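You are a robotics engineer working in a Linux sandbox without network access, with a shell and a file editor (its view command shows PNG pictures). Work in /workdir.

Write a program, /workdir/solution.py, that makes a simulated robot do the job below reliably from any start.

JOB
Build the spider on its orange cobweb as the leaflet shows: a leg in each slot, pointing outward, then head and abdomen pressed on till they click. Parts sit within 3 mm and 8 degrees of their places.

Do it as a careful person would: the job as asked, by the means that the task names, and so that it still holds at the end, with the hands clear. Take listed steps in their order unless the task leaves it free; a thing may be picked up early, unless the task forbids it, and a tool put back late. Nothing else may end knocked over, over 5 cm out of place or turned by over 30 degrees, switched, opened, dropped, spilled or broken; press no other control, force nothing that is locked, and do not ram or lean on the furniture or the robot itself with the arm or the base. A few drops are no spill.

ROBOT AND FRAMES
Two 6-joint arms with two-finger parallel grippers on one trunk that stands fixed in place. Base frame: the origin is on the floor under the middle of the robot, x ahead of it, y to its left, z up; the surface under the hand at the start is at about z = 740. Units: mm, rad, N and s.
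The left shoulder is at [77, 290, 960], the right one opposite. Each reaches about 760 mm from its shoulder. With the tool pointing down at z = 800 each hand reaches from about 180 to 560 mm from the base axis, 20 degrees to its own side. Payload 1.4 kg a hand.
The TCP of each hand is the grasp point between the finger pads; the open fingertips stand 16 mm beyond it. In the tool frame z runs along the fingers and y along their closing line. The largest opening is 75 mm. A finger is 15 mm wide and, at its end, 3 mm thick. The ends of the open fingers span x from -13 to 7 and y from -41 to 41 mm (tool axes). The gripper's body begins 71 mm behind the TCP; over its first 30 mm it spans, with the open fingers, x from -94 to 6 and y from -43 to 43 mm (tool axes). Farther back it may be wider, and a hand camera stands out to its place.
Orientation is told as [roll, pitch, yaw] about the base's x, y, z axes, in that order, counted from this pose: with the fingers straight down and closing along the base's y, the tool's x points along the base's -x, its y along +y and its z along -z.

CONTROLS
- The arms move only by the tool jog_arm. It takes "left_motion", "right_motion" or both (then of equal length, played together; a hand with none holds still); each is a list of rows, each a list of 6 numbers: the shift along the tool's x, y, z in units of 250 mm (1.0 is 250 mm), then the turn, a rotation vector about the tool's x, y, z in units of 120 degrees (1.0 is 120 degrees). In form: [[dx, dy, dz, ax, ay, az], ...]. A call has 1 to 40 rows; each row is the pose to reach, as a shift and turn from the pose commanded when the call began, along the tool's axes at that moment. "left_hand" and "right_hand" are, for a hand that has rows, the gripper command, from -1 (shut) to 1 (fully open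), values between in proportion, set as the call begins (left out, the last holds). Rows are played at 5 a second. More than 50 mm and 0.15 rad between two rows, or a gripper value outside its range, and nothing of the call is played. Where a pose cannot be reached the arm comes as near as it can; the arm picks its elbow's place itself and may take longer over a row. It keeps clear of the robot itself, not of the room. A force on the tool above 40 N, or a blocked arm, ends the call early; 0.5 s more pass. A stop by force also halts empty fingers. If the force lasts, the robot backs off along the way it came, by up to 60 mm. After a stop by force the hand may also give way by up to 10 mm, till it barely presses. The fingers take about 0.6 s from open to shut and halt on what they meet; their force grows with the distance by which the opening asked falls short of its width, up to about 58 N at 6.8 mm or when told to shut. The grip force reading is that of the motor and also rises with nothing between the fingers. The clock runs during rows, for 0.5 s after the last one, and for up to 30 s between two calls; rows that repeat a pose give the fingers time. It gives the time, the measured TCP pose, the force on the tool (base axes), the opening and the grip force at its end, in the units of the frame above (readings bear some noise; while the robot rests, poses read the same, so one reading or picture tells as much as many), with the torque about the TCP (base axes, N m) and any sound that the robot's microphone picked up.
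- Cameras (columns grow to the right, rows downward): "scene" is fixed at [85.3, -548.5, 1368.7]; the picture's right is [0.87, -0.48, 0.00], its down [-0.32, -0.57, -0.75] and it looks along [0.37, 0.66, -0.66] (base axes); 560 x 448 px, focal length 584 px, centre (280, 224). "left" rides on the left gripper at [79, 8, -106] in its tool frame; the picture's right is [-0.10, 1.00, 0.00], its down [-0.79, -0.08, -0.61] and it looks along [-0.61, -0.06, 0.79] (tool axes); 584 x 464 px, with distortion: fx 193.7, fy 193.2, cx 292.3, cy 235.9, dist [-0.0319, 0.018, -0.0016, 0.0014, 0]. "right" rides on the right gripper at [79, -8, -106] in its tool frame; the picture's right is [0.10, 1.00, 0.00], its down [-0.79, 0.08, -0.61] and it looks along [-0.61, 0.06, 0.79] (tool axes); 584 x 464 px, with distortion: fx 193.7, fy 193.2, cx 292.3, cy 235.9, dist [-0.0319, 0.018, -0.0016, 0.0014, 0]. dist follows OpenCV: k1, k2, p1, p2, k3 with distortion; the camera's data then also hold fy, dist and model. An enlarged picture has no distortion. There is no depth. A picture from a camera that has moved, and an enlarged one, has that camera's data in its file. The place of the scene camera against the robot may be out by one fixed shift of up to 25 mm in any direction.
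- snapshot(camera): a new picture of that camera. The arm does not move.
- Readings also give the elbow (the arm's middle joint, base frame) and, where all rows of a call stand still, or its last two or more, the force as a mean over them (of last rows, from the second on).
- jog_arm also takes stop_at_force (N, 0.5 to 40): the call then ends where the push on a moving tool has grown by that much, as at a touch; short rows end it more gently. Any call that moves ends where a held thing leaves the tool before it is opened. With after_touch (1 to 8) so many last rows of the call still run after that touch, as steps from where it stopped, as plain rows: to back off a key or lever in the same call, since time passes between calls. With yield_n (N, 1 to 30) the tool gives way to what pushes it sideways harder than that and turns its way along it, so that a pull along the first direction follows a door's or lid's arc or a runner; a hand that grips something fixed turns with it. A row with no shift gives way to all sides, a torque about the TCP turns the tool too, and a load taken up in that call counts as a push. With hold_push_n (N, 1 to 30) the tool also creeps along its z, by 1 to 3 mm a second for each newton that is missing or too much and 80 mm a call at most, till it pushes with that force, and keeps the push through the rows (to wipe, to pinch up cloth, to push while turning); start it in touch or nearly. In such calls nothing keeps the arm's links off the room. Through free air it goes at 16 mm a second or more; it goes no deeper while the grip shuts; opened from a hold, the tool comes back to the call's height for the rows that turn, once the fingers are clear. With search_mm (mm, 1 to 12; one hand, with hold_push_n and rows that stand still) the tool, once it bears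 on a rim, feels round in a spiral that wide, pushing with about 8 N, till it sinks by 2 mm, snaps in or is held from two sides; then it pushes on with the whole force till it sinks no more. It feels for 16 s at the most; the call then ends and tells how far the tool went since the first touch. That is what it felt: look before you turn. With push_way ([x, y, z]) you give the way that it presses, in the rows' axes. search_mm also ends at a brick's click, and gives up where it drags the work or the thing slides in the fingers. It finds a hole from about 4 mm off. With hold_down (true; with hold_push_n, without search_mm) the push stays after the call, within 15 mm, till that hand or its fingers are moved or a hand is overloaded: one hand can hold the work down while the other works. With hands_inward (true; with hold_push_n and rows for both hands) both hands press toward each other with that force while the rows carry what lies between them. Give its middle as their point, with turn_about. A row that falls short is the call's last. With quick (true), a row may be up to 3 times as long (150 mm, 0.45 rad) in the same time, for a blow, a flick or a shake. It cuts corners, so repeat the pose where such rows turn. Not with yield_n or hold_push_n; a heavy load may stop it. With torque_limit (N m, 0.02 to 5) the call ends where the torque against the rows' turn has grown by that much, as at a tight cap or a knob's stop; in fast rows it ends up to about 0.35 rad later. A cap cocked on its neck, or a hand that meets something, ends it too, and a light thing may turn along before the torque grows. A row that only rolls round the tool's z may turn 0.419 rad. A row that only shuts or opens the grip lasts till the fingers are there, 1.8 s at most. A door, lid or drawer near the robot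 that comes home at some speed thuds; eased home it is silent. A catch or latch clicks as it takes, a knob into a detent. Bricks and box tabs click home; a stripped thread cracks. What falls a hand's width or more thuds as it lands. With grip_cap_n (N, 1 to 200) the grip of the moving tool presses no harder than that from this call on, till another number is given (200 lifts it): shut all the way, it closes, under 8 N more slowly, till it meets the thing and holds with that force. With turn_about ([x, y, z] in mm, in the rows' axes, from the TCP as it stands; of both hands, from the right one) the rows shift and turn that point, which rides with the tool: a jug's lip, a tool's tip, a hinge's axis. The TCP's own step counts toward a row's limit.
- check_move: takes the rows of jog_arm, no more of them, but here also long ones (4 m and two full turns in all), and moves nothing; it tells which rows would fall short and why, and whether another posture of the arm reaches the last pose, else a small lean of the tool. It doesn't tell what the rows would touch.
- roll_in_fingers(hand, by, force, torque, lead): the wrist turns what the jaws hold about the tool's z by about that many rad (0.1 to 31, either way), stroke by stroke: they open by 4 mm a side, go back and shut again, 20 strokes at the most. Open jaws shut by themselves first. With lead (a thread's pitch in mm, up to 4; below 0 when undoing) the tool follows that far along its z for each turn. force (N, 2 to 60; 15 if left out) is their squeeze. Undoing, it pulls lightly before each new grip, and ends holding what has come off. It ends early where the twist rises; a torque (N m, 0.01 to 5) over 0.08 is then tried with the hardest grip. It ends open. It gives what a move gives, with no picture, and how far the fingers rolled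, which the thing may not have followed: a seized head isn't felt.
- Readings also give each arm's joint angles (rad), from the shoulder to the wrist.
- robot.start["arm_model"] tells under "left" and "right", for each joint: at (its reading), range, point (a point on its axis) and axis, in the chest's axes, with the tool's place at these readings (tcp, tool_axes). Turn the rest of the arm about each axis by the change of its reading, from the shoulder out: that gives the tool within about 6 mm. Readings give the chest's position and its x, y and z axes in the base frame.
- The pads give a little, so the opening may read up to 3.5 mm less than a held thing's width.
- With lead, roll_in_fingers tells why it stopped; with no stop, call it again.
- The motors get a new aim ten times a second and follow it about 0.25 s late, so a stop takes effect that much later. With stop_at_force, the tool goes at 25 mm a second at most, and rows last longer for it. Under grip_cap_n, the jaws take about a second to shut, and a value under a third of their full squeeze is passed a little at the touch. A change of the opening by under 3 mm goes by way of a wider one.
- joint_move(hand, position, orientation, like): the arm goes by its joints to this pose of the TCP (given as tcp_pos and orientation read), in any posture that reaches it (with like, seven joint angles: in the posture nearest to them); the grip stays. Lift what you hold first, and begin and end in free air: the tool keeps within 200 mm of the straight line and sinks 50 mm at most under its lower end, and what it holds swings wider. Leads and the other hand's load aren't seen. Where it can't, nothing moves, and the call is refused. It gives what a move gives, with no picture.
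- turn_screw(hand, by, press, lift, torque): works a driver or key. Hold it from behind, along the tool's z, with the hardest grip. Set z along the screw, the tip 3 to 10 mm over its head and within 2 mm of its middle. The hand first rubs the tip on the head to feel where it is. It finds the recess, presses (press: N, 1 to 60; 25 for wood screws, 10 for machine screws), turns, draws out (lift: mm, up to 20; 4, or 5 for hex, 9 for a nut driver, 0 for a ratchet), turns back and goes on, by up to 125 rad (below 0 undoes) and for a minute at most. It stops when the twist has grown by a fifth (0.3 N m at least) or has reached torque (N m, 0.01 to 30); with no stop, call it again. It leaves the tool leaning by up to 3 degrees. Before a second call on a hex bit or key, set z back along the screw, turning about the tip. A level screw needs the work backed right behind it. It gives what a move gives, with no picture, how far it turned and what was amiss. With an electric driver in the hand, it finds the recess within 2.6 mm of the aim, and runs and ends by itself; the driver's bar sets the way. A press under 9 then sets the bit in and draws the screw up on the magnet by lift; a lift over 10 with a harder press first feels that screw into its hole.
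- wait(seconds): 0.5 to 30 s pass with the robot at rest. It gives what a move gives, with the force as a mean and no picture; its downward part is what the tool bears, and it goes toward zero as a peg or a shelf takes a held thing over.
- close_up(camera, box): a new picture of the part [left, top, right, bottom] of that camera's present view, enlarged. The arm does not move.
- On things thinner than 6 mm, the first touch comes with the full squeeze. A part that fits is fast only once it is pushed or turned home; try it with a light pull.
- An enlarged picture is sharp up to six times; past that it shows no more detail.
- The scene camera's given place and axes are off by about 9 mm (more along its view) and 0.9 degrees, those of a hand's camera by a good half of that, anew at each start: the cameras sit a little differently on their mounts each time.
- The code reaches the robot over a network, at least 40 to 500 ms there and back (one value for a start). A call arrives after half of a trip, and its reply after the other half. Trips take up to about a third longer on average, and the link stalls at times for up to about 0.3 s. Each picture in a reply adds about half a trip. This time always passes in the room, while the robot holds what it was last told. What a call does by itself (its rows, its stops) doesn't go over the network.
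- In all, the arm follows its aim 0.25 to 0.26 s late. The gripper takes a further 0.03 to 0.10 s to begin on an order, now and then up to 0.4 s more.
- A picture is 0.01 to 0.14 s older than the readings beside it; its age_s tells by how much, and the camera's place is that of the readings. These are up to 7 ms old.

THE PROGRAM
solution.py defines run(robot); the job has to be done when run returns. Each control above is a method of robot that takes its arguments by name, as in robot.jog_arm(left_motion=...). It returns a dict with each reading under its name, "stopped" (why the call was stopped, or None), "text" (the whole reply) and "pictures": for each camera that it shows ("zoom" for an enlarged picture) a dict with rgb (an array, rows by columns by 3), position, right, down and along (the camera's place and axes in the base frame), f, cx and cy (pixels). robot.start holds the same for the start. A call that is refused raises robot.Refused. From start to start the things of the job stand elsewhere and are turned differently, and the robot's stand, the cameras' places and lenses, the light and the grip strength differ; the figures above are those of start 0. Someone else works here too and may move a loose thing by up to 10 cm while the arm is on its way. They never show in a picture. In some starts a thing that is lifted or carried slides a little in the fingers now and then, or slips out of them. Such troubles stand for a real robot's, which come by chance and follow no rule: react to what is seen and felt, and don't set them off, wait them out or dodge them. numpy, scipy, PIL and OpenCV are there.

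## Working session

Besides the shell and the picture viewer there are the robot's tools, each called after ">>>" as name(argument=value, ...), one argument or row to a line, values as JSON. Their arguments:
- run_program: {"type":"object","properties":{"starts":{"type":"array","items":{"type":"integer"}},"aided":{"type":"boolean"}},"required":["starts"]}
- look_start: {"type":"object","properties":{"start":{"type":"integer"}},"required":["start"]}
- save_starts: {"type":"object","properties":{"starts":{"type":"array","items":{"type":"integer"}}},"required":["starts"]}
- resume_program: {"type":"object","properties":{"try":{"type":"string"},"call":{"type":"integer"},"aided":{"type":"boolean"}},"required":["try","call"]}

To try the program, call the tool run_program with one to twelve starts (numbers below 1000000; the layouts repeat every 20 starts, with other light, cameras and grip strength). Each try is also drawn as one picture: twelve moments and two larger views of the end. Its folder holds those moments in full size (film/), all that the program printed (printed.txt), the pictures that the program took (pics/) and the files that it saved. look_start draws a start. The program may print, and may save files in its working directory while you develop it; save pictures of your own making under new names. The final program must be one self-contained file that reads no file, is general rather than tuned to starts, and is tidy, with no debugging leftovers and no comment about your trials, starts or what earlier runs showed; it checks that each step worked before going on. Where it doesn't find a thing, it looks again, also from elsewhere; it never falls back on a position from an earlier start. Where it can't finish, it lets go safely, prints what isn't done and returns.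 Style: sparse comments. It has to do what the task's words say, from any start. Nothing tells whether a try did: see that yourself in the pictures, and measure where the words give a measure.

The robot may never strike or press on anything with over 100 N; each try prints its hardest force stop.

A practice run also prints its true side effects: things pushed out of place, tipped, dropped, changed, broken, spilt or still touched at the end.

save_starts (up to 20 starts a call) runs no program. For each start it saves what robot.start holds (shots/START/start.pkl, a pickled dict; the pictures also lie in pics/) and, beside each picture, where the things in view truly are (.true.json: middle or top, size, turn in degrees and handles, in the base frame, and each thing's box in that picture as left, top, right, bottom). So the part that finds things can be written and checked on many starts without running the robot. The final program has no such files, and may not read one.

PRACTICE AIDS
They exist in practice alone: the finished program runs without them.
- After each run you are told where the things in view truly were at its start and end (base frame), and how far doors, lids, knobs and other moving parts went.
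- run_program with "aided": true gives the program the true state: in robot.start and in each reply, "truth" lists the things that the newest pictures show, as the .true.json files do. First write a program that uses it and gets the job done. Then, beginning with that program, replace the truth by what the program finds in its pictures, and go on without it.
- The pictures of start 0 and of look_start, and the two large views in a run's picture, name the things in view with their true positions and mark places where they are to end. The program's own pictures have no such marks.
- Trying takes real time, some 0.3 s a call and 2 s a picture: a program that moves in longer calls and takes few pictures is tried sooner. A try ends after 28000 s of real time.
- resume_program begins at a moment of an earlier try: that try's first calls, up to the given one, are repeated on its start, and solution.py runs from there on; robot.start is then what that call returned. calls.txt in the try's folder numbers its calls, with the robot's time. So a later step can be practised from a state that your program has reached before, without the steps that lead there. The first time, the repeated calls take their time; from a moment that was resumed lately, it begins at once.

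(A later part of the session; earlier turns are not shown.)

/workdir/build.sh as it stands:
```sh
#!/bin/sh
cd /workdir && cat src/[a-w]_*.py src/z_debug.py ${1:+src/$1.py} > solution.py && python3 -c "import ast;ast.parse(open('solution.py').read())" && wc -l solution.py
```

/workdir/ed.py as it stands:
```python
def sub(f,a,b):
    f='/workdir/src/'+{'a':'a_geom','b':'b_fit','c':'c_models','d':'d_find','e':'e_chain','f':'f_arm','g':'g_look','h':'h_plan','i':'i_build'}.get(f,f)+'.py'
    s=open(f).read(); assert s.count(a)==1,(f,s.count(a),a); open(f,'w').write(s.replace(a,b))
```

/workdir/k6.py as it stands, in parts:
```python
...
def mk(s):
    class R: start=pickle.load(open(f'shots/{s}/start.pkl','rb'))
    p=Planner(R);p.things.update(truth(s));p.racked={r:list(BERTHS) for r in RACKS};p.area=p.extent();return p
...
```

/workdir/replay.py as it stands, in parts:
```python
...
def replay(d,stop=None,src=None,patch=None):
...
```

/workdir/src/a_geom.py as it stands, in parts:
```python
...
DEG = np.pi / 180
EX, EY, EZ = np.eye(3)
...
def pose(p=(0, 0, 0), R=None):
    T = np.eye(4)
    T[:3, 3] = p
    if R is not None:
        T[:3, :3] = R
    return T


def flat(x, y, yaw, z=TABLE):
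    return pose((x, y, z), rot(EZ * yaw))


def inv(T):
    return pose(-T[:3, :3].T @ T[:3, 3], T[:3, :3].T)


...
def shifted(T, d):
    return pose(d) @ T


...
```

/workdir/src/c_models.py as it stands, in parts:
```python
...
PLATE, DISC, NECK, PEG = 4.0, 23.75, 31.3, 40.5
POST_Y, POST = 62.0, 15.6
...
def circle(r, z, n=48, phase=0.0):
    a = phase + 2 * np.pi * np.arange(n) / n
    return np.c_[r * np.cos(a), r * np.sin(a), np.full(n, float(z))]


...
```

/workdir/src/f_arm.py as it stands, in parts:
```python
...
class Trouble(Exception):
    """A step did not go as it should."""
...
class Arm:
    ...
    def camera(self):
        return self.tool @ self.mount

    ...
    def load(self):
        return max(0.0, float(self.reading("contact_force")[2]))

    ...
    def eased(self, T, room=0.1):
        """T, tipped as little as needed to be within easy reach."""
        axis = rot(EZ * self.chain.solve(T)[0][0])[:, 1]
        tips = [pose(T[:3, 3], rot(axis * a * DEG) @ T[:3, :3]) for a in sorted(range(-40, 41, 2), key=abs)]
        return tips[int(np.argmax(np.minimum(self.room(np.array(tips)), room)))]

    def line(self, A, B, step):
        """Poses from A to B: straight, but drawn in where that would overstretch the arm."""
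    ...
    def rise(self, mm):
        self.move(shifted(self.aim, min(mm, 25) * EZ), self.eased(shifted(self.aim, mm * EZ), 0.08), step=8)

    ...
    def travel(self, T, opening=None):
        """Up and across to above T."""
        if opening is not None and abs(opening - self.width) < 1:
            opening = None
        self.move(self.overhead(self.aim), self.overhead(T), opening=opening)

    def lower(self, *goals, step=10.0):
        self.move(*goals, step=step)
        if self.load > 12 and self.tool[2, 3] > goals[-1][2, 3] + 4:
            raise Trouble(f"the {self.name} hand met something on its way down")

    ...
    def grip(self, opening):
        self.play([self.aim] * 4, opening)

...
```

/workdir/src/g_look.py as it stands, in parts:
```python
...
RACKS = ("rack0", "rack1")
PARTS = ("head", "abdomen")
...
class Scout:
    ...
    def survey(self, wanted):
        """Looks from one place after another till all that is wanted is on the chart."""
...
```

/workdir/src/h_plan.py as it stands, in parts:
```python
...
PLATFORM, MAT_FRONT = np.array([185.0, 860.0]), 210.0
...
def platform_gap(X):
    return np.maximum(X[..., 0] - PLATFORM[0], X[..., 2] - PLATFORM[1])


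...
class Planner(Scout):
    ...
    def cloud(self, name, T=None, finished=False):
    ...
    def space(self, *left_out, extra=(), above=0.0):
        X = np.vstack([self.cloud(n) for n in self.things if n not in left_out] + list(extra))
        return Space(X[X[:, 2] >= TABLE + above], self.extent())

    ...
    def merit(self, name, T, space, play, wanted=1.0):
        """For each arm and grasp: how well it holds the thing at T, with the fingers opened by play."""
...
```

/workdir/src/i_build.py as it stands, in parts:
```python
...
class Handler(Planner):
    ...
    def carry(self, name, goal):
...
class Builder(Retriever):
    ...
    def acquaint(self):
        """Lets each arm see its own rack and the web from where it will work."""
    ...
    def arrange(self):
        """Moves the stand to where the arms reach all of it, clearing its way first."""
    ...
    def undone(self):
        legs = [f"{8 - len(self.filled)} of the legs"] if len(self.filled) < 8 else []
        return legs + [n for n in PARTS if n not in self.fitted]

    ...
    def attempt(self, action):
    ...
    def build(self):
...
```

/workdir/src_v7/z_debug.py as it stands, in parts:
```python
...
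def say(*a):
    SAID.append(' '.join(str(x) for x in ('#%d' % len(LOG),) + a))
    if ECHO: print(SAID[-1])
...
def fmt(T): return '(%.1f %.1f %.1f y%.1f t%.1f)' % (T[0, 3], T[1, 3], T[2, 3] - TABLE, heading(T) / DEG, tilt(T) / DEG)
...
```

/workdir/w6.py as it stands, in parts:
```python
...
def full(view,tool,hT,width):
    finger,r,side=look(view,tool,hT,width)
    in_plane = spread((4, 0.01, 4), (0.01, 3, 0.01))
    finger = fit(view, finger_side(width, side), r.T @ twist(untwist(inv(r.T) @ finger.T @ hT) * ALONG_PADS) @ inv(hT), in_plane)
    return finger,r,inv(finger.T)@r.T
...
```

```bash
cd /workdir && python3 mont.py m1.png 2 runs/040_start60/pics/222_left.png runs/040_start60/pics/227_right.png; cat mont.py | head -20; python3 - <<'E'
import glob,json,numpy as np
o=[]
for f in sorted(glob.glob('runs/0[34]*/pics/*.json')):
    if 'zoom' in f or 'scene' in f: continue
    d=json.load(open(f))
    o.append((d['along'][0]+(d['position'][2]-900)/400,f,np.round(d['position']),np.round(d['along'],2)))
o.sort(key=lambda v:v[0])
for v in o[:10]:print(v)
E
```

```text
import sys,cv2,numpy as np
out=sys.argv[1]; n=int(sys.argv[2]); fs=sys.argv[3:]
import os
sc=float(os.environ.get('SC',1))
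ims=[cv2.imread(f) for f in fs]
H=max(i.shape[0] for i in ims);W=max(i.shape[1] for i in ims)
o=[]
for f,i in zip(fs,ims):
    c=np.zeros((H,W,3),np.uint8);c[:i.shape[0],:i.shape[1]]=i
    if sc!=1:c=cv2.resize(c,None,fx=sc,fy=sc,interpolation=cv2.INTER_AREA if sc<1 else cv2.INTER_CUBIC)
    cv2.putText(c,os.path.basename(f)[:-4],(3,14),0,0.5,(0,255,255),1);o.append(c)
while len(o)%n:o.append(0*o[0])
cv2.imwrite(out,np.vstack([np.hstack(o[i:i+n]) for i in range(0,len(o),n)]))
(0.41774999999999973, 'runs/030_start65/pics/433_left.json', array([ 405.,  274., 1050.]), array([ 0.04, -0.74, -0.67]))
(0.4189999999999999, 'runs/030_start65/pics/367_left.json', array([ 406.,  275., 1051.]), array([ 0.04, -0.74, -0.67]))
(0.41984999999999995, 'runs/030_start65/pics/399_left.json', array([ 405.,  274., 1050.]), array([ 0.04, -0.74, -0.67]))
(0.4223499999999997, 'runs/030_start67/pics/364_left.json', array([ 412.,  270., 1049.]), array([ 0.05, -0.75, -0.66]))
(0.42249999999999976, 'runs/030_start65/pics/333_left.json', array([ 404.,  275., 1052.]), array([ 0.04, -0.74, -0.67]))
(0.42254999999999987, 'runs/040_start67/pics/383_left.json', array([ 411.,  269., 1051.]), array([ 0.04, -0.75, -0.66]))
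(0.4228999999999999, 'runs/030_start67/pics/398_left.json', array([ 412.,  270., 1050.]), array([ 0.05, -0.75, -0.66]))
(0.42364999999999997, 'runs/030_start52/pics/399_left.json', array([ 408.,  278., 1052.]), array([ 0.04, -0.74, -0.67]))
(0.4237999999999999, 'runs/040_start67/pics/331_left.json', array([ 411.,  270., 1050.]), array([ 0.05, -0.75, -0.66]))
(0.42385000000000017, 'runs/030_start52/pics/315_left.json', array([ 409.,  278., 1051.]), array([ 0.05, -0.74, -0.67]))
```

View /workdir/m1.png

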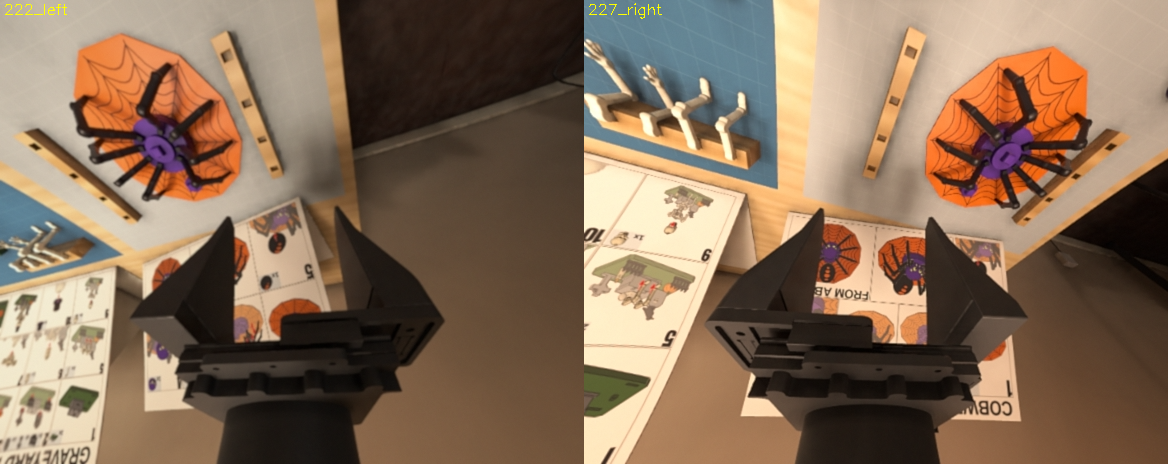

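```bash
cd /workdir && python3 - <<'E'
import glob,json,numpy as np,cv2
ims=[]
for f in ['runs/030_start65/pics/433_left','runs/040_start67/pics/383_left']:
    d=json.load(open(f+'.json'));im=cv2.imread(f+'.png')
    im=(255*(im/255.)**0.55).astype(np.uint8);im=cv2.resize(im,None,fx=2,fy=2,interpolation=cv2.INTER_CUBIC)
    R=np.array([d['right'],d['down'],d['along']]);K=np.array([[d['f'],0,d['cx']],[0,d['fy'],d['cy']],[0,0,1]])
    for (x,z),c in (((185,860),(0,0,255)),((185,790),(0,255,0)),((185,740),(255,0,0))):
        X=np.c_[np.full(30,x),np.linspace(-350,250,30),np.full(30,z)]
        uv=cv2.projectPoints((X-d['position'])@R.T,np.zeros(3),np.zeros(3),K,np.array(d['dist'],float))[0][:,0]
        for u in uv: cv2.circle(im,tuple(np.round(u*2+.5).astype(int)),2,c,-1)
    ims.append(im)
cv2.imwrite('m1.png',np.vstack([i[:700] for i in ims]))
E
```

```text
(no output)
```

View /workdir/m1.png

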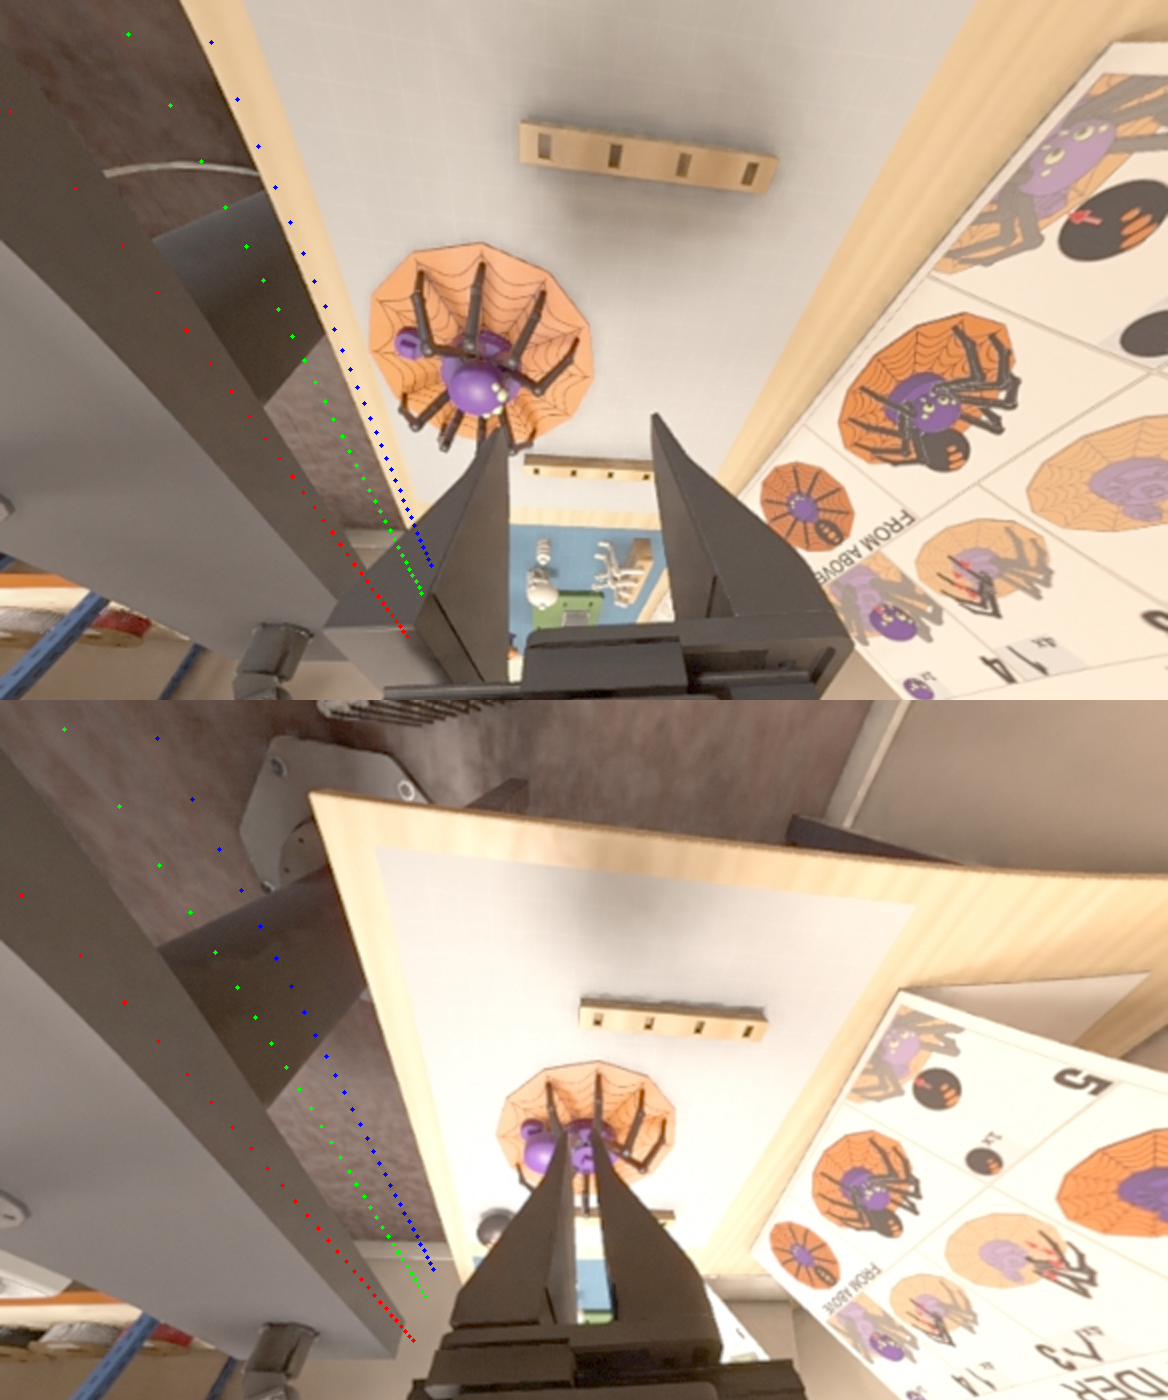

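```bash
cd /workdir && cat > k18.py <<'E'
import replay,numpy as np,pickle,sys
out=[]
def patch(G):
    pic=G['Arm'].picture
    def f(arm,at=None,radius=0.0,masked=True):
        v=pic(arm,at,radius,masked)
        if at is None: out.append((arm.camera.copy(),arm.link.robot.file))
        return v
    G['Arm'].picture=f
G,J,R=replay.replay('runs/030_start65',stop=320,patch=patch)
pickle.dump(out,open('cams65.pkl','wb'))
for c,f in out:print(f,c[:3,3].round(),c[:3,2].round(2))
E
time python3 k18.py | tail -20
```

```text
runs/030_start65/pics/243_left.png [ 308.  247. 1023.] [ 0.65 -0.14 -0.75]
runs/030_start65/pics/247_right.png [ 309. -130. 1022.] [ 0.69  0.32 -0.65]
runs/030_start65/pics/255_left.png [ 184.  156. 1122.] [ 0.81 -0.23 -0.53]
runs/030_start65/pics/270_left.png [ 180.  156. 1124.] [ 0.81 -0.24 -0.53]
runs/030_start65/pics/312_left.png [ 181.  158. 1122.] [ 0.81 -0.24 -0.53]
runs/030_start65/pics/316_right.png [ 176. -152. 1129.] [ 0.81  0.23 -0.54]
runs/030_start65/pics/319_left.png [ 224.  165. 1092.] [ 0.62 -0.18 -0.77]
runs/030_start65/pics/323_right.png [ 225. -157. 1104.] [ 0.59  0.16 -0.79]
runs/030_start65/pics/326_left.png [ 294.  140. 1050.] [ 0.84 -0.21 -0.5 ]
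runs/030_start65/pics/330_right.png [ 285. -133. 1056.] [ 0.84  0.2  -0.51]
runs/030_start65/pics/333_left.png [ 413.  263. 1052.] [ 0.08 -0.74 -0.67]
runs/030_start65/pics/337_right.png [ 406. -264. 1058.] [ 0.08  0.73 -0.68]
runs/030_start65/pics/340_left.png [ 247.  281. 1060.] [ 0.64 -0.37 -0.67]
runs/030_start65/pics/343_right.png [ 245. -275. 1068.] [ 0.64  0.36 -0.68]
runs/030_start65/pics/346_left.png [ 181.  157. 1122.] [ 0.81 -0.23 -0.54]
runs/030_start65/pics/351_right.png [ 175. -152. 1130.] [ 0.81  0.23 -0.54]
runs/030_start65/pics/354_left.png [ 225.  165. 1091.] [ 0.62 -0.18 -0.77]
runs/030_start65/pics/357_right.png [ 224. -157. 1104.] [ 0.59  0.16 -0.79]
runs/030_start65/pics/361_left.png [ 293.  139. 1050.] [ 0.84 -0.21 -0.51]
runs/030_start65/pics/364_right.png [ 287. -134. 1056.] [ 0.83  0.21 -0.51]
real	0m51.175s
user	0m56.323s
sys	0m0.309s
```

```bash
cd /workdir && python3 - <<'E'
import pickle,json,numpy as np,cv2
out=pickle.load(open('cams65.pkl','rb'))
ims=[]
for c,f in out:
    if not any(k in f for k in('319_','323_','333_','340_')): continue
    d=json.load(open(f[:-4]+'.json'));im=cv2.imread(f)
    im=(255*(im/255.)**0.55).astype(np.uint8)
    K=np.array([[d['f'],0,d['cx']],[0,d['fy'],d['cy']],[0,0,1]])
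    # rectified: columns y-direction tangent, rows angle from straight down toward -x
    a=np.radians(np.linspace(-5,65,350))[:,None];t=np.linspace(-1.2,1.2,500)[None]
    D=np.stack([-np.sin(a)+0*t,t+0*a,-np.cos(a)+0*t],-1)@c[:3,:3]
    uv=cv2.projectPoints(D.reshape(-1,3),np.zeros(3),np.zeros(3),K,np.array(d['dist'],float))[0].reshape(350,500,2).astype(np.float32)
    uv[D[...,2]<0.3]=-10
    r=cv2.remap(im,uv[...,0],uv[...,1],cv2.INTER_LINEAR)
    for k in range(0,66,5):
        y=(k+5)*5;cv2.line(r,(0,y),(15,y),(0,255,0));cv2.putText(r,str(k),(17,y+4),0,0.35,(0,255,0))
    cv2.putText(r,f[-12:-4]+str(c[:3,3].round()),(150,340),0,0.5,(0,255,255));ims.append(r)
cv2.imwrite('m1.png',np.vstack([np.hstack(ims[:2]),np.hstack(ims[2:])]))
E
```

```text
(no output)
```

View /workdir/m1.png

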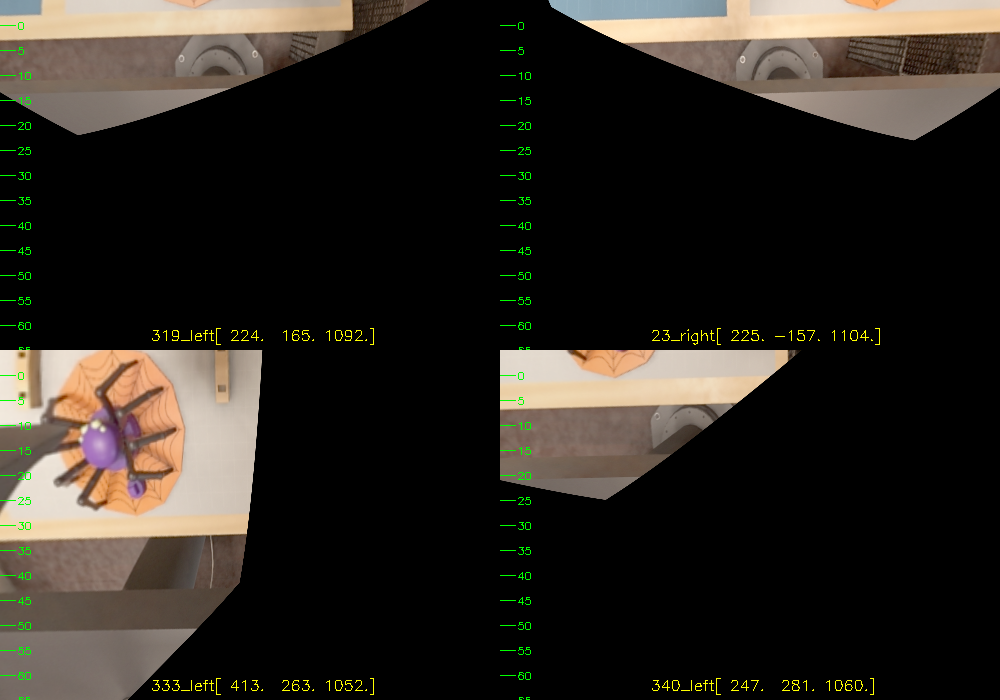

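```bash
cd /workdir && cat > k19.py <<'E'
from k6 import *
import k6
A=pickle.load(open('arr.pkl','rb'))
for label,fn in (('old',platform_gap),('new',lambda X:np.maximum(X[...,0]-np.where(X[...,2]<780,173,185),X[...,2]-860)),('new2',lambda X:np.maximum(X[...,0]-np.where(X[...,2]<780,173,178),X[...,2]-858))):
  k6.platform_gap=fn
  rng=np.random.default_rng(1);bad=0;tot=0;L=[]
  for s in range(20):
    p=mk(s);p.things.update(A[s][0]);p.area=A[s][1];g=p.things['web']
    p.filled=list(range(8));p.racked={r:[] for r in RACKS}
    for n in PARTS:
        T0=p.things[n];res=[]
        k=0
        while k<40:
            a=rng.uniform(0,6.283);d=rng.uniform(40,100)
            T=shifted(T0,[d*np.cos(a),d*np.sin(a),0])
            if T[0,3]<p.area[0,0]: continue
            if p.space(n).tree.query(p.cloud(n,T))[0].min()<6: continue
            if np.hypot(*(T-g)[:2,3])<125: continue
            k+=1;p.things[n]=T
            take=p.merit(n,T,p.space(n),16).max()
            tot+=1
            if take<0.12: bad+=1;res.append('%s'%(f(T)))
            p.things[n]=T0
        if res: L.append((s,n,round(p.area[0,0]),len(res),res[:4]))
        del p.things[n];p.fitted.append(n)
  print(label,bad,tot);[print('  ',*l) for l in L]
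E
time python3 k19.py; grep -l "is not where it was" runs/03[0-9]*/printed.txt runs/02[5-9]*/printed.txt | wc -l; ls -d runs/03[0-9]* runs/02[5-9]* | wc -l
```

```text
old 24 1600
   0 abdomen 191 1 ['(194 -16 91)']
   1 head 241 8 ['(648 11 117)', '(685 59 117)', '(672 -29 117)', '(690 23 117)']
   2 head 191 4 ['(192 -290 11)', '(193 -148 11)', '(197 -271 11)', '(191 -185 11)']
   17 head 191 4 ['(198 176 -40)', '(199 131 -40)', '(198 34 -40)', '(192 89 -40)']
   18 head 191 1 ['(195 -147 89)']
   18 abdomen 191 6 ['(216 20 -135)', '(208 -72 -135)', '(213 -28 -135)', '(214 -11 -135)']
new 11 1600
   1 head 241 8 ['(648 11 117)', '(685 59 117)', '(672 -29 117)', '(690 23 117)']
   18 abdomen 191 3 ['(208 -72 -135)', '(195 49 -135)', '(194 29 -135)']
new2 10 1600
   1 head 241 8 ['(648 11 117)', '(685 59 117)', '(672 -29 117)', '(690 23 117)']
   18 abdomen 191 2 ['(195 49 -135)', '(194 29 -135)']
35
100
real	1m42.297s
user	1m41.804s
sys	0m0.299s
```

```bash
cd /workdir && python3 - <<'E'
from ed import sub
sub('h','''def platform_gap(X):
    return np.maximum(X[..., 0] - PLATFORM[0], X[..., 2] - PLATFORM[1])''','''def platform_gap(X):
    front, underside, top = PLATFORM
    return np.maximum(X[..., 0] - front + 12 * (X[..., 2] < underside), X[..., 2] - top)''')
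sub('h','PLATFORM, MAT_FRONT = np.array([185.0, 860.0]), 210.0','PLATFORM, MAT_FRONT = (185.0, 780.0, 860.0), 210.0')
E
grep -n "PLATFORM" src/[a-i]_*.py; sed -n 1,213p src/d_find.py; ./ev.sh runs/040_start67 | tail -50 | cut -c1-100 | head -40
```

```text
src/h_plan.py:50:PLATFORM, MAT_FRONT = (185.0, 780.0, 860.0), 210.0
src/h_plan.py:95:    front, underside, top = PLATFORM


# ---------------------------------------------------------------- finding things anywhere in a picture

CELL = 3.0
FIELD = lattice(np.arange(90, 790, CELL), np.arange(-450, 450, CELL), (TABLE,)).reshape(234, 300, 3)


def colour_at(view, T, X, test):
    """A colour test at those model points that show in the picture."""
    Y = apply(T, X)
    uv = view.project(Y)
    ok = view.inside(uv) & (Y[:, 2] > 20)
    return test(view.sample(uv[ok])) if ok.any() else np.zeros(0)


def scan(view, camera, template, turns=(0,), keep=3, floor=0.3):
    """Places on the table that best match template, a list of (image, model points, weight)."""
    plans, rim = {}, 34

    def plan(k, z):
        if (k, z) not in plans:
            Y = apply(inv(camera), FIELD + z * EZ)
            uv = view.project(Y).astype(np.float32)
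            seen = view.inside(uv) & (Y[..., 2] > 20)
            plans[k, z] = cv2.remap(np.float32(template[k][0]), uv, None, cv2.INTER_LINEAR) * seen
        return plans[k, z]

    rows, columns = FIELD.shape[0] - 2 * rim, FIELD.shape[1] - 2 * rim
    score = np.zeros((len(turns), rows, columns), np.float32)
    for layer, turn in zip(score, turns):
        for k, (_, X, weight) in enumerate(template):
            for x, y, z in X @ rot(EZ * turn).T:
                i, j = rim + int(round(x / CELL)), rim + int(round(y / CELL))
                layer += np.float32(weight / len(X)) * plan(k, 6 * round(z / 6))[i:i + rows, j:j + columns]
    cells, found = FIELD[rim:-rim, rim:-rim], []
    while len(found) < keep and score.max() > floor:
        t, i, j = np.unravel_index(np.argmax(score), score.shape)
        found.append(inv(camera) @ flat(*cells[i, j, :2], turns[t]))
        score[:, np.linalg.norm(cells - cells[i, j], axis=-1) < 50] = 0
    return found


def darkness(view, size):
    """How much darker each pixel is than the surroundings, for things up to size pixels wide."""
    level = cv2.GaussianBlur(bright(view.rgb), (0, 0), 0.7)
    around = cv2.morphologyEx(level, cv2.MORPH_CLOSE, np.ones((size, size), np.uint8))
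    return ramp(level / (around + 1), 0.75, 0.5)


def on_table(camera, r, slack=25):
    T = camera @ r.T
    return abs(T[2, 3] - TABLE) < slack and tilt(T) < 8 * DEG


def pixels(view, T, mm, most=60):
    return [int(np.clip(r * view.f[0] / norm(T[:3, 3]), 3, most)) for r in mm]


def settle_web(view, T, sigma):
    """Fits the outline, then the threads; the heading is right but for a multiple of 30 degrees."""
    T = fit(view, web_outline, T, sigma, reaches=pixels(view, T, (22, 14, 8, 4))).T
    turns = [T @ flat(0, 0, a * DEG, 0) for a in range(-15, 15, 3)]
    reach = min(12, *pixels(view, T, (3,)))
    S = max((fit(view, web_model, S, sigma, reaches=(reach,)) for S in turns), key=lambda r: r.hits).T
    return fit(view, web_model, S, sigma, reaches=(reach, reach, 4, 3, 3))


def post_side(view, T):
    spot = np.vstack([circle(r, POST, 8) for r in (3, 8)]) + POST_Y * EY
    turns = [T @ flat(0, 0, k * 30 * DEG, 0) for k in range(12)]
    score = np.array([colour_at(view, S, spot, lambda c: purple(c) - 0.5 * orange(c)).sum() / len(spot)
                      - behind_body(spot - POST_Y * EY + apply(inv(T) @ S, POST_Y * EY) + 12 * EZ, inv(T)[:3, 3]).mean()
                      for S in turns])
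    best, second = np.argsort(-score)[:2]
    return turns[best] if score[best] > 0.35 and score[best] > score[second] + 0.3 else None


def spot_web(view, camera):
    return scan(view, camera, [(purple(view.rgb), np.vstack([circle(8, DISC, 4), circle(28, 18, 12)]), 0.5),
                               (orange(view.rgb), np.vstack([circle(70, 0, 12), circle(86, 0, 12)]), 0.5)], floor=0.45)


def spot_racks(view, camera):
    thin, spine = darkness(view, 15), beads(np.array([HIP + 0.3 * (KNEE - HIP), KNEE, ANKLE, FOOT]), 14)
    legs = np.vstack([spine + y * EY for y in BERTHS])
    gaps = np.vstack([spine[::2] + y * EY for y in (-84, -42, 0, 42, 84)])
    bar = lattice((-3,), (-73, -42, 0, 42, 73), (18,))
    return scan(view, camera, [(thin, legs, 0.8), (thin, gaps, -0.6), (wood(view.rgb), bar, 0.2)],
                np.arange(0, 360, 6) * DEG, keep=4, floor=0.4)


def spot_head(view, camera):
    skin, web = purple(view.rgb), orange(view.rgb) * (1 - wood(view.rgb))
    return scan(view, camera, [(skin + lime(view.rgb), circle(16, 12, 12), 0.6), (skin, circle(7, 12, 6), 0.4),
                               (skin, circle(34, 12, 16), -1.0), (web, circle(40, 12, 16), -0.4)], floor=0.4)


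def spot_abdomen(view, camera):
    dark = darkness(view, 71)
    spots = orange(view.rgb) * (1 - wood(view.rgb))
    return scan(view, camera, [(dark, np.vstack([circle(9, 18, 6), circle(19, 18, 12)]), 1.0),
                               (spots, lattice((-6, 0, 6), (-6, 0, 6), (42,)), 0.4),
                               (dark, circle(46, 18, 16), -0.7)], keep=4, floor=0.4)


MODELS = {"head": head_model, "abdomen": abdomen_model}


def spun(T):
    return [T @ flat(0, 0, a * DEG, 0) for a in range(0, 360, 20)]


def settle_part(view, name, guesses, sigma, mm):
    """The best fit of head or abdomen from any of the guesses."""
    def model(eye):
        # The black abdomen's lower rim merges with its shadow.
        return [chosen(g, (g[0][:, 2] > 15) | (g[3] != "black" or eye[2] < 0)) for g in MODELS[name](eye)]

    reach, reaches = pixels(view, guesses[0], (mm,), 90)[0], pixels(view, guesses[0], (4, 3, 2, 1, 0, 0))
    fits = [fit(view, model, sweep(view, model, S, reach, 1)[0], sigma, S, reaches) for S in guesses]
    return max(fits, key=lambda r: r.hits - 0.4 * r.count)


def settle_fallen(view, name, T):
    """Fits one that may lie on its crown, or rolled any way about its length."""
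    T = settle_part(view, name, spun(T) + spun(T @ UPSET[name]), spread((20, 20, 4), (6, 6, 20)), 22).T
    middle = pose(UPSET[name][:3, 3] / 2)
    rolls = [pose(R=rot(EZ * turn) @ rot(EY * roll * DEG)) for turn in (0, np.pi) for roll in range(0, 360, 12)]
    return settle_part(view, name, [T @ middle @ R @ inv(middle) for R in rolls], spread(3, 8), 2)


# ---------------------------------------------------------------- finding a fallen leg in several pictures

VOXEL = 3.5
BONES = beads(np.array([[0, 0, 11], [0, 0, 22], KNEE, ANKLE, FOOT]), 7) - KNEE


def ink(view):
    """Where the picture shows something thin, dark and colourless."""
    c = cv2.GaussianBlur(view.rgb, (0, 0), 0.7)
    level, size = bright(c), 2 * int(view.f[0] / 25) + 1
    around = cv2.morphologyEx(level, cv2.MORPH_CLOSE, np.ones((size, size), np.uint8)) + 1
    return ramp(level / around, 0.75, 0.5) * ramp((level - c.min(-1)) / around, 0.3, 0.18)


def carve(shots, known, low, high):
    """For each voxel: how black it looks in all the shots where nothing known lies in line with it."""
    grid = np.stack(np.meshgrid(*[np.arange(a, b, VOXEL) for a, b in zip(low, high)], indexing="ij"), -1)
    sums = np.zeros(grid.shape[:3] + (2,))
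    for view, camera in shots:
        free, K = np.float32(view.mask == 0), apply(inv(camera), known)
        for uv, z in zip(view.project(K), np.maximum(K[:, 2], 50)):
            cv2.circle(free, np.clip(uv, -99, 999).round().astype(int).tolist(), int(3 * view.f[0] / z + 1), 0, -1)
        uv = np.float32(view.project(apply(inv(camera), grid))).reshape(len(grid), -1, 2)
        layers = np.float32(np.dstack([ink(view) * free, free]) * (1 if view.dist is None else 0.5))
        sums += cv2.remap(layers, uv, None, cv2.INTER_LINEAR).reshape(sums.shape)
    return grid, sums[..., 0] / (sums[..., 1] + 0.6)


def leg_guesses(grid, black, rng):
    """Poses that lay a leg's spine through black voxels, the best first."""
    def score(p, R, volume, X=BONES):
        i = (p[:, None] + X @ R.swapaxes(1, 2) - grid[0, 0, 0]) / VOXEL
        return map_coordinates(volume, np.moveaxis(i, -1, 0), order=1).mean(1)

    blurred = gaussian_filter(black ** 2, 1.0)
    p = rng.choice(grid[black > 0.5], 200000)
    R = Rotation.from_quat(rng.normal(size=(len(p), 4))).as_matrix()
    top = np.argsort(-score(p, R, blurred, BONES[::3]))[:600]
    p, R = p[top], R[top]
    for volume, sizes in ((blurred, np.geomspace(4, 1.5, 40)), (black, np.geomspace(2, 0.5, 40))):
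        best = score(p, R, volume)
        for size in sizes:
            q = p + rng.normal(0, size / 2, p.shape)
            S = R @ Rotation.from_rotvec(rng.normal(0, size / 50, p.shape)).as_matrix()
            new = score(q, S, volume)
            up = new > best
            p[up], R[up], best[up] = q[up], S[up], new[up]
    guesses, floor = [], 0.75 * best.max()
    while len(guesses) < 12 and best.max() > floor:
        k = np.argmax(best)
        guesses += [pose(p[k], R[k] @ rot(EZ * flip)) @ pose(-KNEE) for flip in (0, np.pi)]
        best[(np.linalg.norm(p - p[k], axis=1) < 12) & (np.linalg.norm(R - R[k], axis=(1, 2)) < 0.5)] = 0
    return guesses


def fit_shots(shots, model, T, doubts=(3, 1.5)):
    """One pose in the base frame that fits several pictures, each given with its camera's pose."""
    for mm in doubts:
        cov, hits, count = np.diag(spread(mm, 1.5 * mm) ** 2), 0, 0
        for view, camera in sorted(shots, key=lambda shot: shot[0].f[0]):
            S = inv(camera) @ T
            r = fit(view, model, S, cov + np.diag(spread(0.7, 0.3) ** 2), reaches=pixels(view, S, (mm, 0)))
            if r.cov is not None:
                T, cov, hits, count = camera @ r.T, r.cov, hits + r.hits, count + r.count
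    return Fit(T, hits, count)


def trace_leg(shots, known, area):
    """A leg, lying any way, that explains black in the shots which the known things do not."""
    grid, black = carve(shots, known, np.r_[area[0] - (50, 90), TABLE], np.r_[area[1] + 90, TABLE + 85])
    rng = np.random.default_rng(0)
    for _ in range(5):
        guesses = leg_guesses(grid, black, rng) if black.max() > 0.5 else []
        if not guesses:
            break
        r = max((fit_shots(shots, leg_model, T) for T in guesses), key=lambda r: r.hits)
        if r.share > 0.45 and r.hits > 250:
            return r.T
        black[np.linalg.norm(grid - apply(guesses[0], LEG_MIDDLE), axis=-1) < 25] = 0
        black[cKDTree(apply(guesses[0], BONES + KNEE)).query(grid, distance_upper_bound=9)[0] < 9] = 0
    return None
#330 find head 0.30 27 (430.8 -41.2 53.6 y-151.9 t75.0)
#334 find head 0.00 0 (692.0 192.5 16.0 y98.1 t95.8)
#335 find head 0.18 23 (697.8 -10.2 28.5 y145.7 t169.1)
#336 find head 0.19 26 (697.4 -103.7 26.4 y-6.2 t170.3)
#337 find head 0.58 30 (445.4 -11.2 63.8 y163.0 t163.2)
#341 find head 0.35 31 (446.6 -58.4 52.9 y153.1 t20.5)
#345 find head 0.16 18 (674.4 171.6 18.5 y-169.2 t122.8)
#346 find head 0.41 36 (431.3 8.8 37.3 y6.7 t14.7)
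#350 find head 0.19 24 (653.2 -348.7 27.6 y-21.4 t174.8)
#351 find head 0.30 6 (426.2 -13.6 57.1 y88.4 t94.7)
#351 TROUBLE could not find: head 
#355 find head 0.00 0 (669.0 192.0 -0.0 y100.0 t0.0)
#356 find head 0.31 41 (445.1 -24.9 64.7 y63.8 t166.0)
#360 find head 0.40 53 (437.8 -29.5 69.2 y141.8 t159.0)
#364 find head 0.00 0 (669.3 203.8 25.9 y139.3 t155.8)
#365 find head 0.34 30 (436.0 -12.4 32.9 y58.7 t14.8)
#369 find head 0.35 31 (423.9 -44.2 52.0 y-160.1 t71.4)
#373 find head 0.00 0 (666.0 207.0 -0.0 y100.0 t0.0)
#374 find head 0.29 32 (427.2 -2.7 52.7 y129.2 t64.7)
#378 find head 0.27 35 (445.0 -25.8 60.6 y-40.3 t172.4)
#382 find head 0.00 0 (675.0 176.3 10.1 y51.7 t71.5)
#383 find head 0.18 24 (696.7 -5.6 29.3 y-51.2 t170.3)
#384 find head 0.64 28 (449.7 -8.1 64.3 y-132.5 t126.4)
#388 find head 0.34 30 (447.3 -55.8 49.7 y157.9 t26.1)
#392 find head 0.15 14 (676.5 170.1 12.2 y-18.2 t68.4)
#393 find head 0.40 35 (431.3 8.2 37.6 y40.5 t14.0)
#397 find head 0.19 24 (651.5 -348.9 27.7 y160.2 t175.0)
#398 find head 0.46 46 (445.9 -44.3 67.3 y-46.0 t161.3)
#398 TROUBLE could not find: head 
#402 find head 0.14 15 (701.4 188.1 3.2 y60.2 t29.6)
#403 find head 0.24 22 (432.5 -38.2 48.2 y52.9 t92.4)
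#407 find head 0.41 55 (438.2 -28.4 67.6 y-41.7 t160.6)
#411 find head 0.00 0 (672.4 204.0 25.9 y139.2 t155.8)
#412 find head 0.33 43 (430.1 -16.4 71.0 y118.7 t166.1)
#416 find head 0.19 24 (678.7 -37.6 27.1 y62.5 t171.0)
#417 find head 0.35 46 (434.5 -32.9 70.6 y103.1 t161.6)
#421 find head 0.00 0 (669.0 195.0 -0.0 y100.0 t0.0)
#422 find head 0.24 21 (436.9 -15.3 71.3 y-68.8 t142.5)
#426 find head 0.20 27 (678.1 -4.5 28.1 y100.9 t164.0)
#427 find head 0.31 28 (443.5 -34.7 35.6 y120.8 t22.8)
```

```bash
cd /workdir && python3 - <<'E'
from ed import sub
sub('g','''            places.append(shifted(self.things["web"], PEG * EZ))''','''            places += [self.things["web"] @ pose(p) for p in HOLLOWS]''')
sub('g','''            (330, 230, 970, -25, 10))
''','''            (330, 230, 970, -25, 10))
# Where something can come to rest on the stand: amid the legs, behind them and in front of them.
HOLLOWS = ((0, 0, PEG), (0, 48, POST), (0, -58, PLATE))
''')
E
./build.sh x10
```

```text
2251 solution.py
```

>>> run_program(
  starts=[60,67],
)

```text
start 60: the program ran to its end; ended at 649 s after 303 calls; force stops 0; side effects: none; picture: runs/041_start60/film.png
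truly, at the start (base frame, mm): cobweb stand middle [388.0, -3.0, 760.0], turned -93.0 degrees; spider leg middle [338.0, 154.0, 772.0], turned 90.0 degrees; spider leg middle [380.0, 154.0, 772.0], turned 90.0 degrees; spider leg middle [422.0, 154.0, 772.0], turned 90.0 degrees; spider leg middle [464.0, 154.0, 772.0], turned 90.0 degrees; spider leg middle [338.0, -190.0, 772.0], turned -90.0 degrees; spider leg middle [380.0, -190.0, 772.0], turned -90.0 degrees; spider leg middle [422.0, -190.0, 772.0], turned -90.0 degrees; spider leg middle [464.0, -190.0, 772.0], turned -90.0 degrees; spider head middle [263.0, 145.0, 753.0], turned 0.0 degrees; spider abdomen middle [223.0, -85.0, 761.0], turned 91.0 degrees; backbone middle [351.0, -338.0, 758.0], turned -70.0 degrees; ribcage middle [271.0, -358.0, 765.0], turned -98.0 degrees; leg bone middle [464.0, -331.0, 767.0], turned 180.0 degrees; leg bone middle [464.0, -369.0, 767.0], turned 180.0 degrees; grinning skull middle [352.0, -428.0, 773.0], turned -105.0 degrees
truly, at the end (base frame, mm): cobweb stand middle [389.0, -2.0, 760.0], turned -93.0 degrees; spider leg middle [431.0, 33.0, 776.0], turned 41.0 degrees; spider leg middle [345.0, -35.0, 776.0], turned -144.0 degrees; spider leg middle [370.0, -54.0, 776.0], turned -111.0 degrees; spider leg middle [400.0, -57.0, 776.0], turned -79.0 degrees; spider leg middle [427.0, -43.0, 776.0], turned -47.0 degrees; spider leg middle [350.0, 36.0, 776.0], turned 136.0 degrees; spider leg middle [406.0, 50.0, 776.0], turned 72.0 degrees; spider leg middle [376.0, 50.0, 776.0], turned 104.0 degrees; spider head middle [389.0, -2.0, 785.0], turned -93.0 degrees; spider abdomen middle [456.0, -6.0, 777.0], turned -94.0 degrees; ribcage middle [271.0,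 -358.0, 765.0], turned -98.0 degrees; grinning skull middle [352.0, -428.0, 773.0], turned -105.0 degrees; pelvis middle [266.0, -458.0, 753.0], turned -80.0 degrees; backbone middle [351.0, -338.0, 758.0], turned -70.0 degrees; leg bone middle [464.0, -369.0, 767.0], turned 180.0 degrees
let fall head
Setback: injected
[]
calls 303 pics 96 cpu 55

start 67: the program ran to its end; ended at 689 s after 299 calls; force stops 0; side effects: none; picture: runs/041_start67/film.png
truly, at the start (base frame, mm): cobweb stand middle [525.0, -34.0, 760.0], turned 91.0 degrees; spider leg middle [438.0, 154.0, 772.0], turned 90.0 degrees; spider leg middle [480.0, 154.0, 772.0], turned 90.0 degrees; spider leg middle [522.0, 154.0, 772.0], turned 90.0 degrees; spider leg middle [564.0, 154.0, 772.0], turned 90.0 degrees; spider leg middle [438.0, -190.0, 772.0], turned -90.0 degrees; spider leg middle [480.0, -190.0, 772.0], turned -90.0 degrees; spider leg middle [522.0, -190.0, 772.0], turned -90.0 degrees; spider leg middle [564.0, -190.0, 772.0], turned -90.0 degrees; spider head middle [315.0, 35.0, 753.0], turned 124.0 degrees; spider abdomen middle [329.0, -79.0, 761.0], turned -38.0 degrees; ribcage middle [371.0, -358.0, 765.0], turned -98.0 degrees; backbone middle [451.0, -338.0, 758.0], turned -70.0 degrees; grinning skull middle [452.0, -428.0, 773.0], turned -105.0 degrees; leg bone middle [564.0, -331.0, 767.0], turned 180.0 degrees; pelvis middle [366.0, -458.0, 753.0], turned -80.0 degrees
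truly, at the end (base frame, mm): cobweb stand middle [456.0, -7.0, 760.0], turned 76.0 degrees; spider leg middle [485.0, 40.0, 776.0], turned 59.0 degrees; spider leg middle [430.0, -55.0, 776.0], turned -118.0 degrees; spider leg middle [505.0, 18.0, 776.0], turned 27.0 degrees; spider leg middle [409.0, -35.0, 776.0], turned -150.0 degrees; spider leg middle [488.0, -51.0, 776.0], turned -54.0 degrees; spider leg middle [426.0, 40.0, 776.0], turned 123.0 degrees; spider leg middle [456.0, 48.0, 776.0], turned 91.0 degrees; spider leg middle [460.0, -61.0, 776.0], turned -86.0 degrees; spider head middle [456.0, -7.0, 785.0], turned 76.0 degrees; spider abdomen middle [391.0, 9.0, 777.0], turned 76.0 degrees; ribcage middle [371.0, -358.0, 765.0], turned -98.0 degrees; pelvis middle [366.0, -458.0, 753.0], turned -80.0 degrees; grinning skull middle [452.0, -428.0, 773.0], turned -105.0 degrees; backbone middle [451.0, -338.0, 758.0], turned -70.0 degrees; leg bone middle [564.0, -369.0, 767.0], turned 180.0 degrees
let fall head
Setback: injected
Setback: the head stands otherwise than charted
[]
calls 299 pics 100 cpu 92
```

```bash
cd /workdir && cat build.sh && cat > src/x14.py <<'E'
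@guarded
def run(robot):
    j = Builder(robot)
    rng = np.random.default_rng(int(robot.start["left_tcp_pos"][0] * 10))
    j.survey(["web", *RACKS]); j.acquaint()
    if j.area[0, 0] < 200:
        j.arrange()
        for name in PARTS:
            best = None
            for k in range(200):
                T = flat(j.area[0, 0] + rng.uniform(4, 9), rng.uniform(-140, 140), (rng.choice([0, 180]) + rng.uniform(-16, 16)) * DEG)
                take = j.merit(name, j.things[name], j.space(name), 16)
                if j.merit(name, T, j.space(name), 12, take).max() > 0.2 and j.space(name).tree.query(j.cloud(name, T))[0].min() > 25: best = T; break
            if best is not None:
                print('staged', name, fmt(best)); j.attempt(lambda: j.carry(name, best)); j.things.pop(name, None); j.survey(PARTS)
        j.build()
    else:
        fit_part = j.fit_part
        def f():
            j.fit_part = fit_part
            h = j.hold; arm = h.arm
            W = j.things["web"] @ pose((rng.uniform(-6, 6), rng.choice([48, 48, -58]), 0))
            W = shifted(W, EZ * 58) @ inv(h.T)
            arm.travel(W); arm.lower(arm.eased(W))
            w = arm.clasped
            say('LET FALL', h.name, fmt(h.place)); print('let fall', h.name, fmt(inv(j.things["web"]) @ h.place))
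            arm.grip(w + 18); arm.rise(50); arm.grip(0); arm.clasped = w
            raise Trouble("injected")
        j.fit_part = f
        j.build()
    print(j.undone())
E
./build.sh x14
```

```text
#!/bin/sh
cd /workdir && cat src/[a-w]_*.py src/z_debug.py ${1:+src/$1.py} > solution.py && python3 -c "import ast;ast.parse(open('solution.py').read())" && wc -l solution.py
2253 solution.py
```

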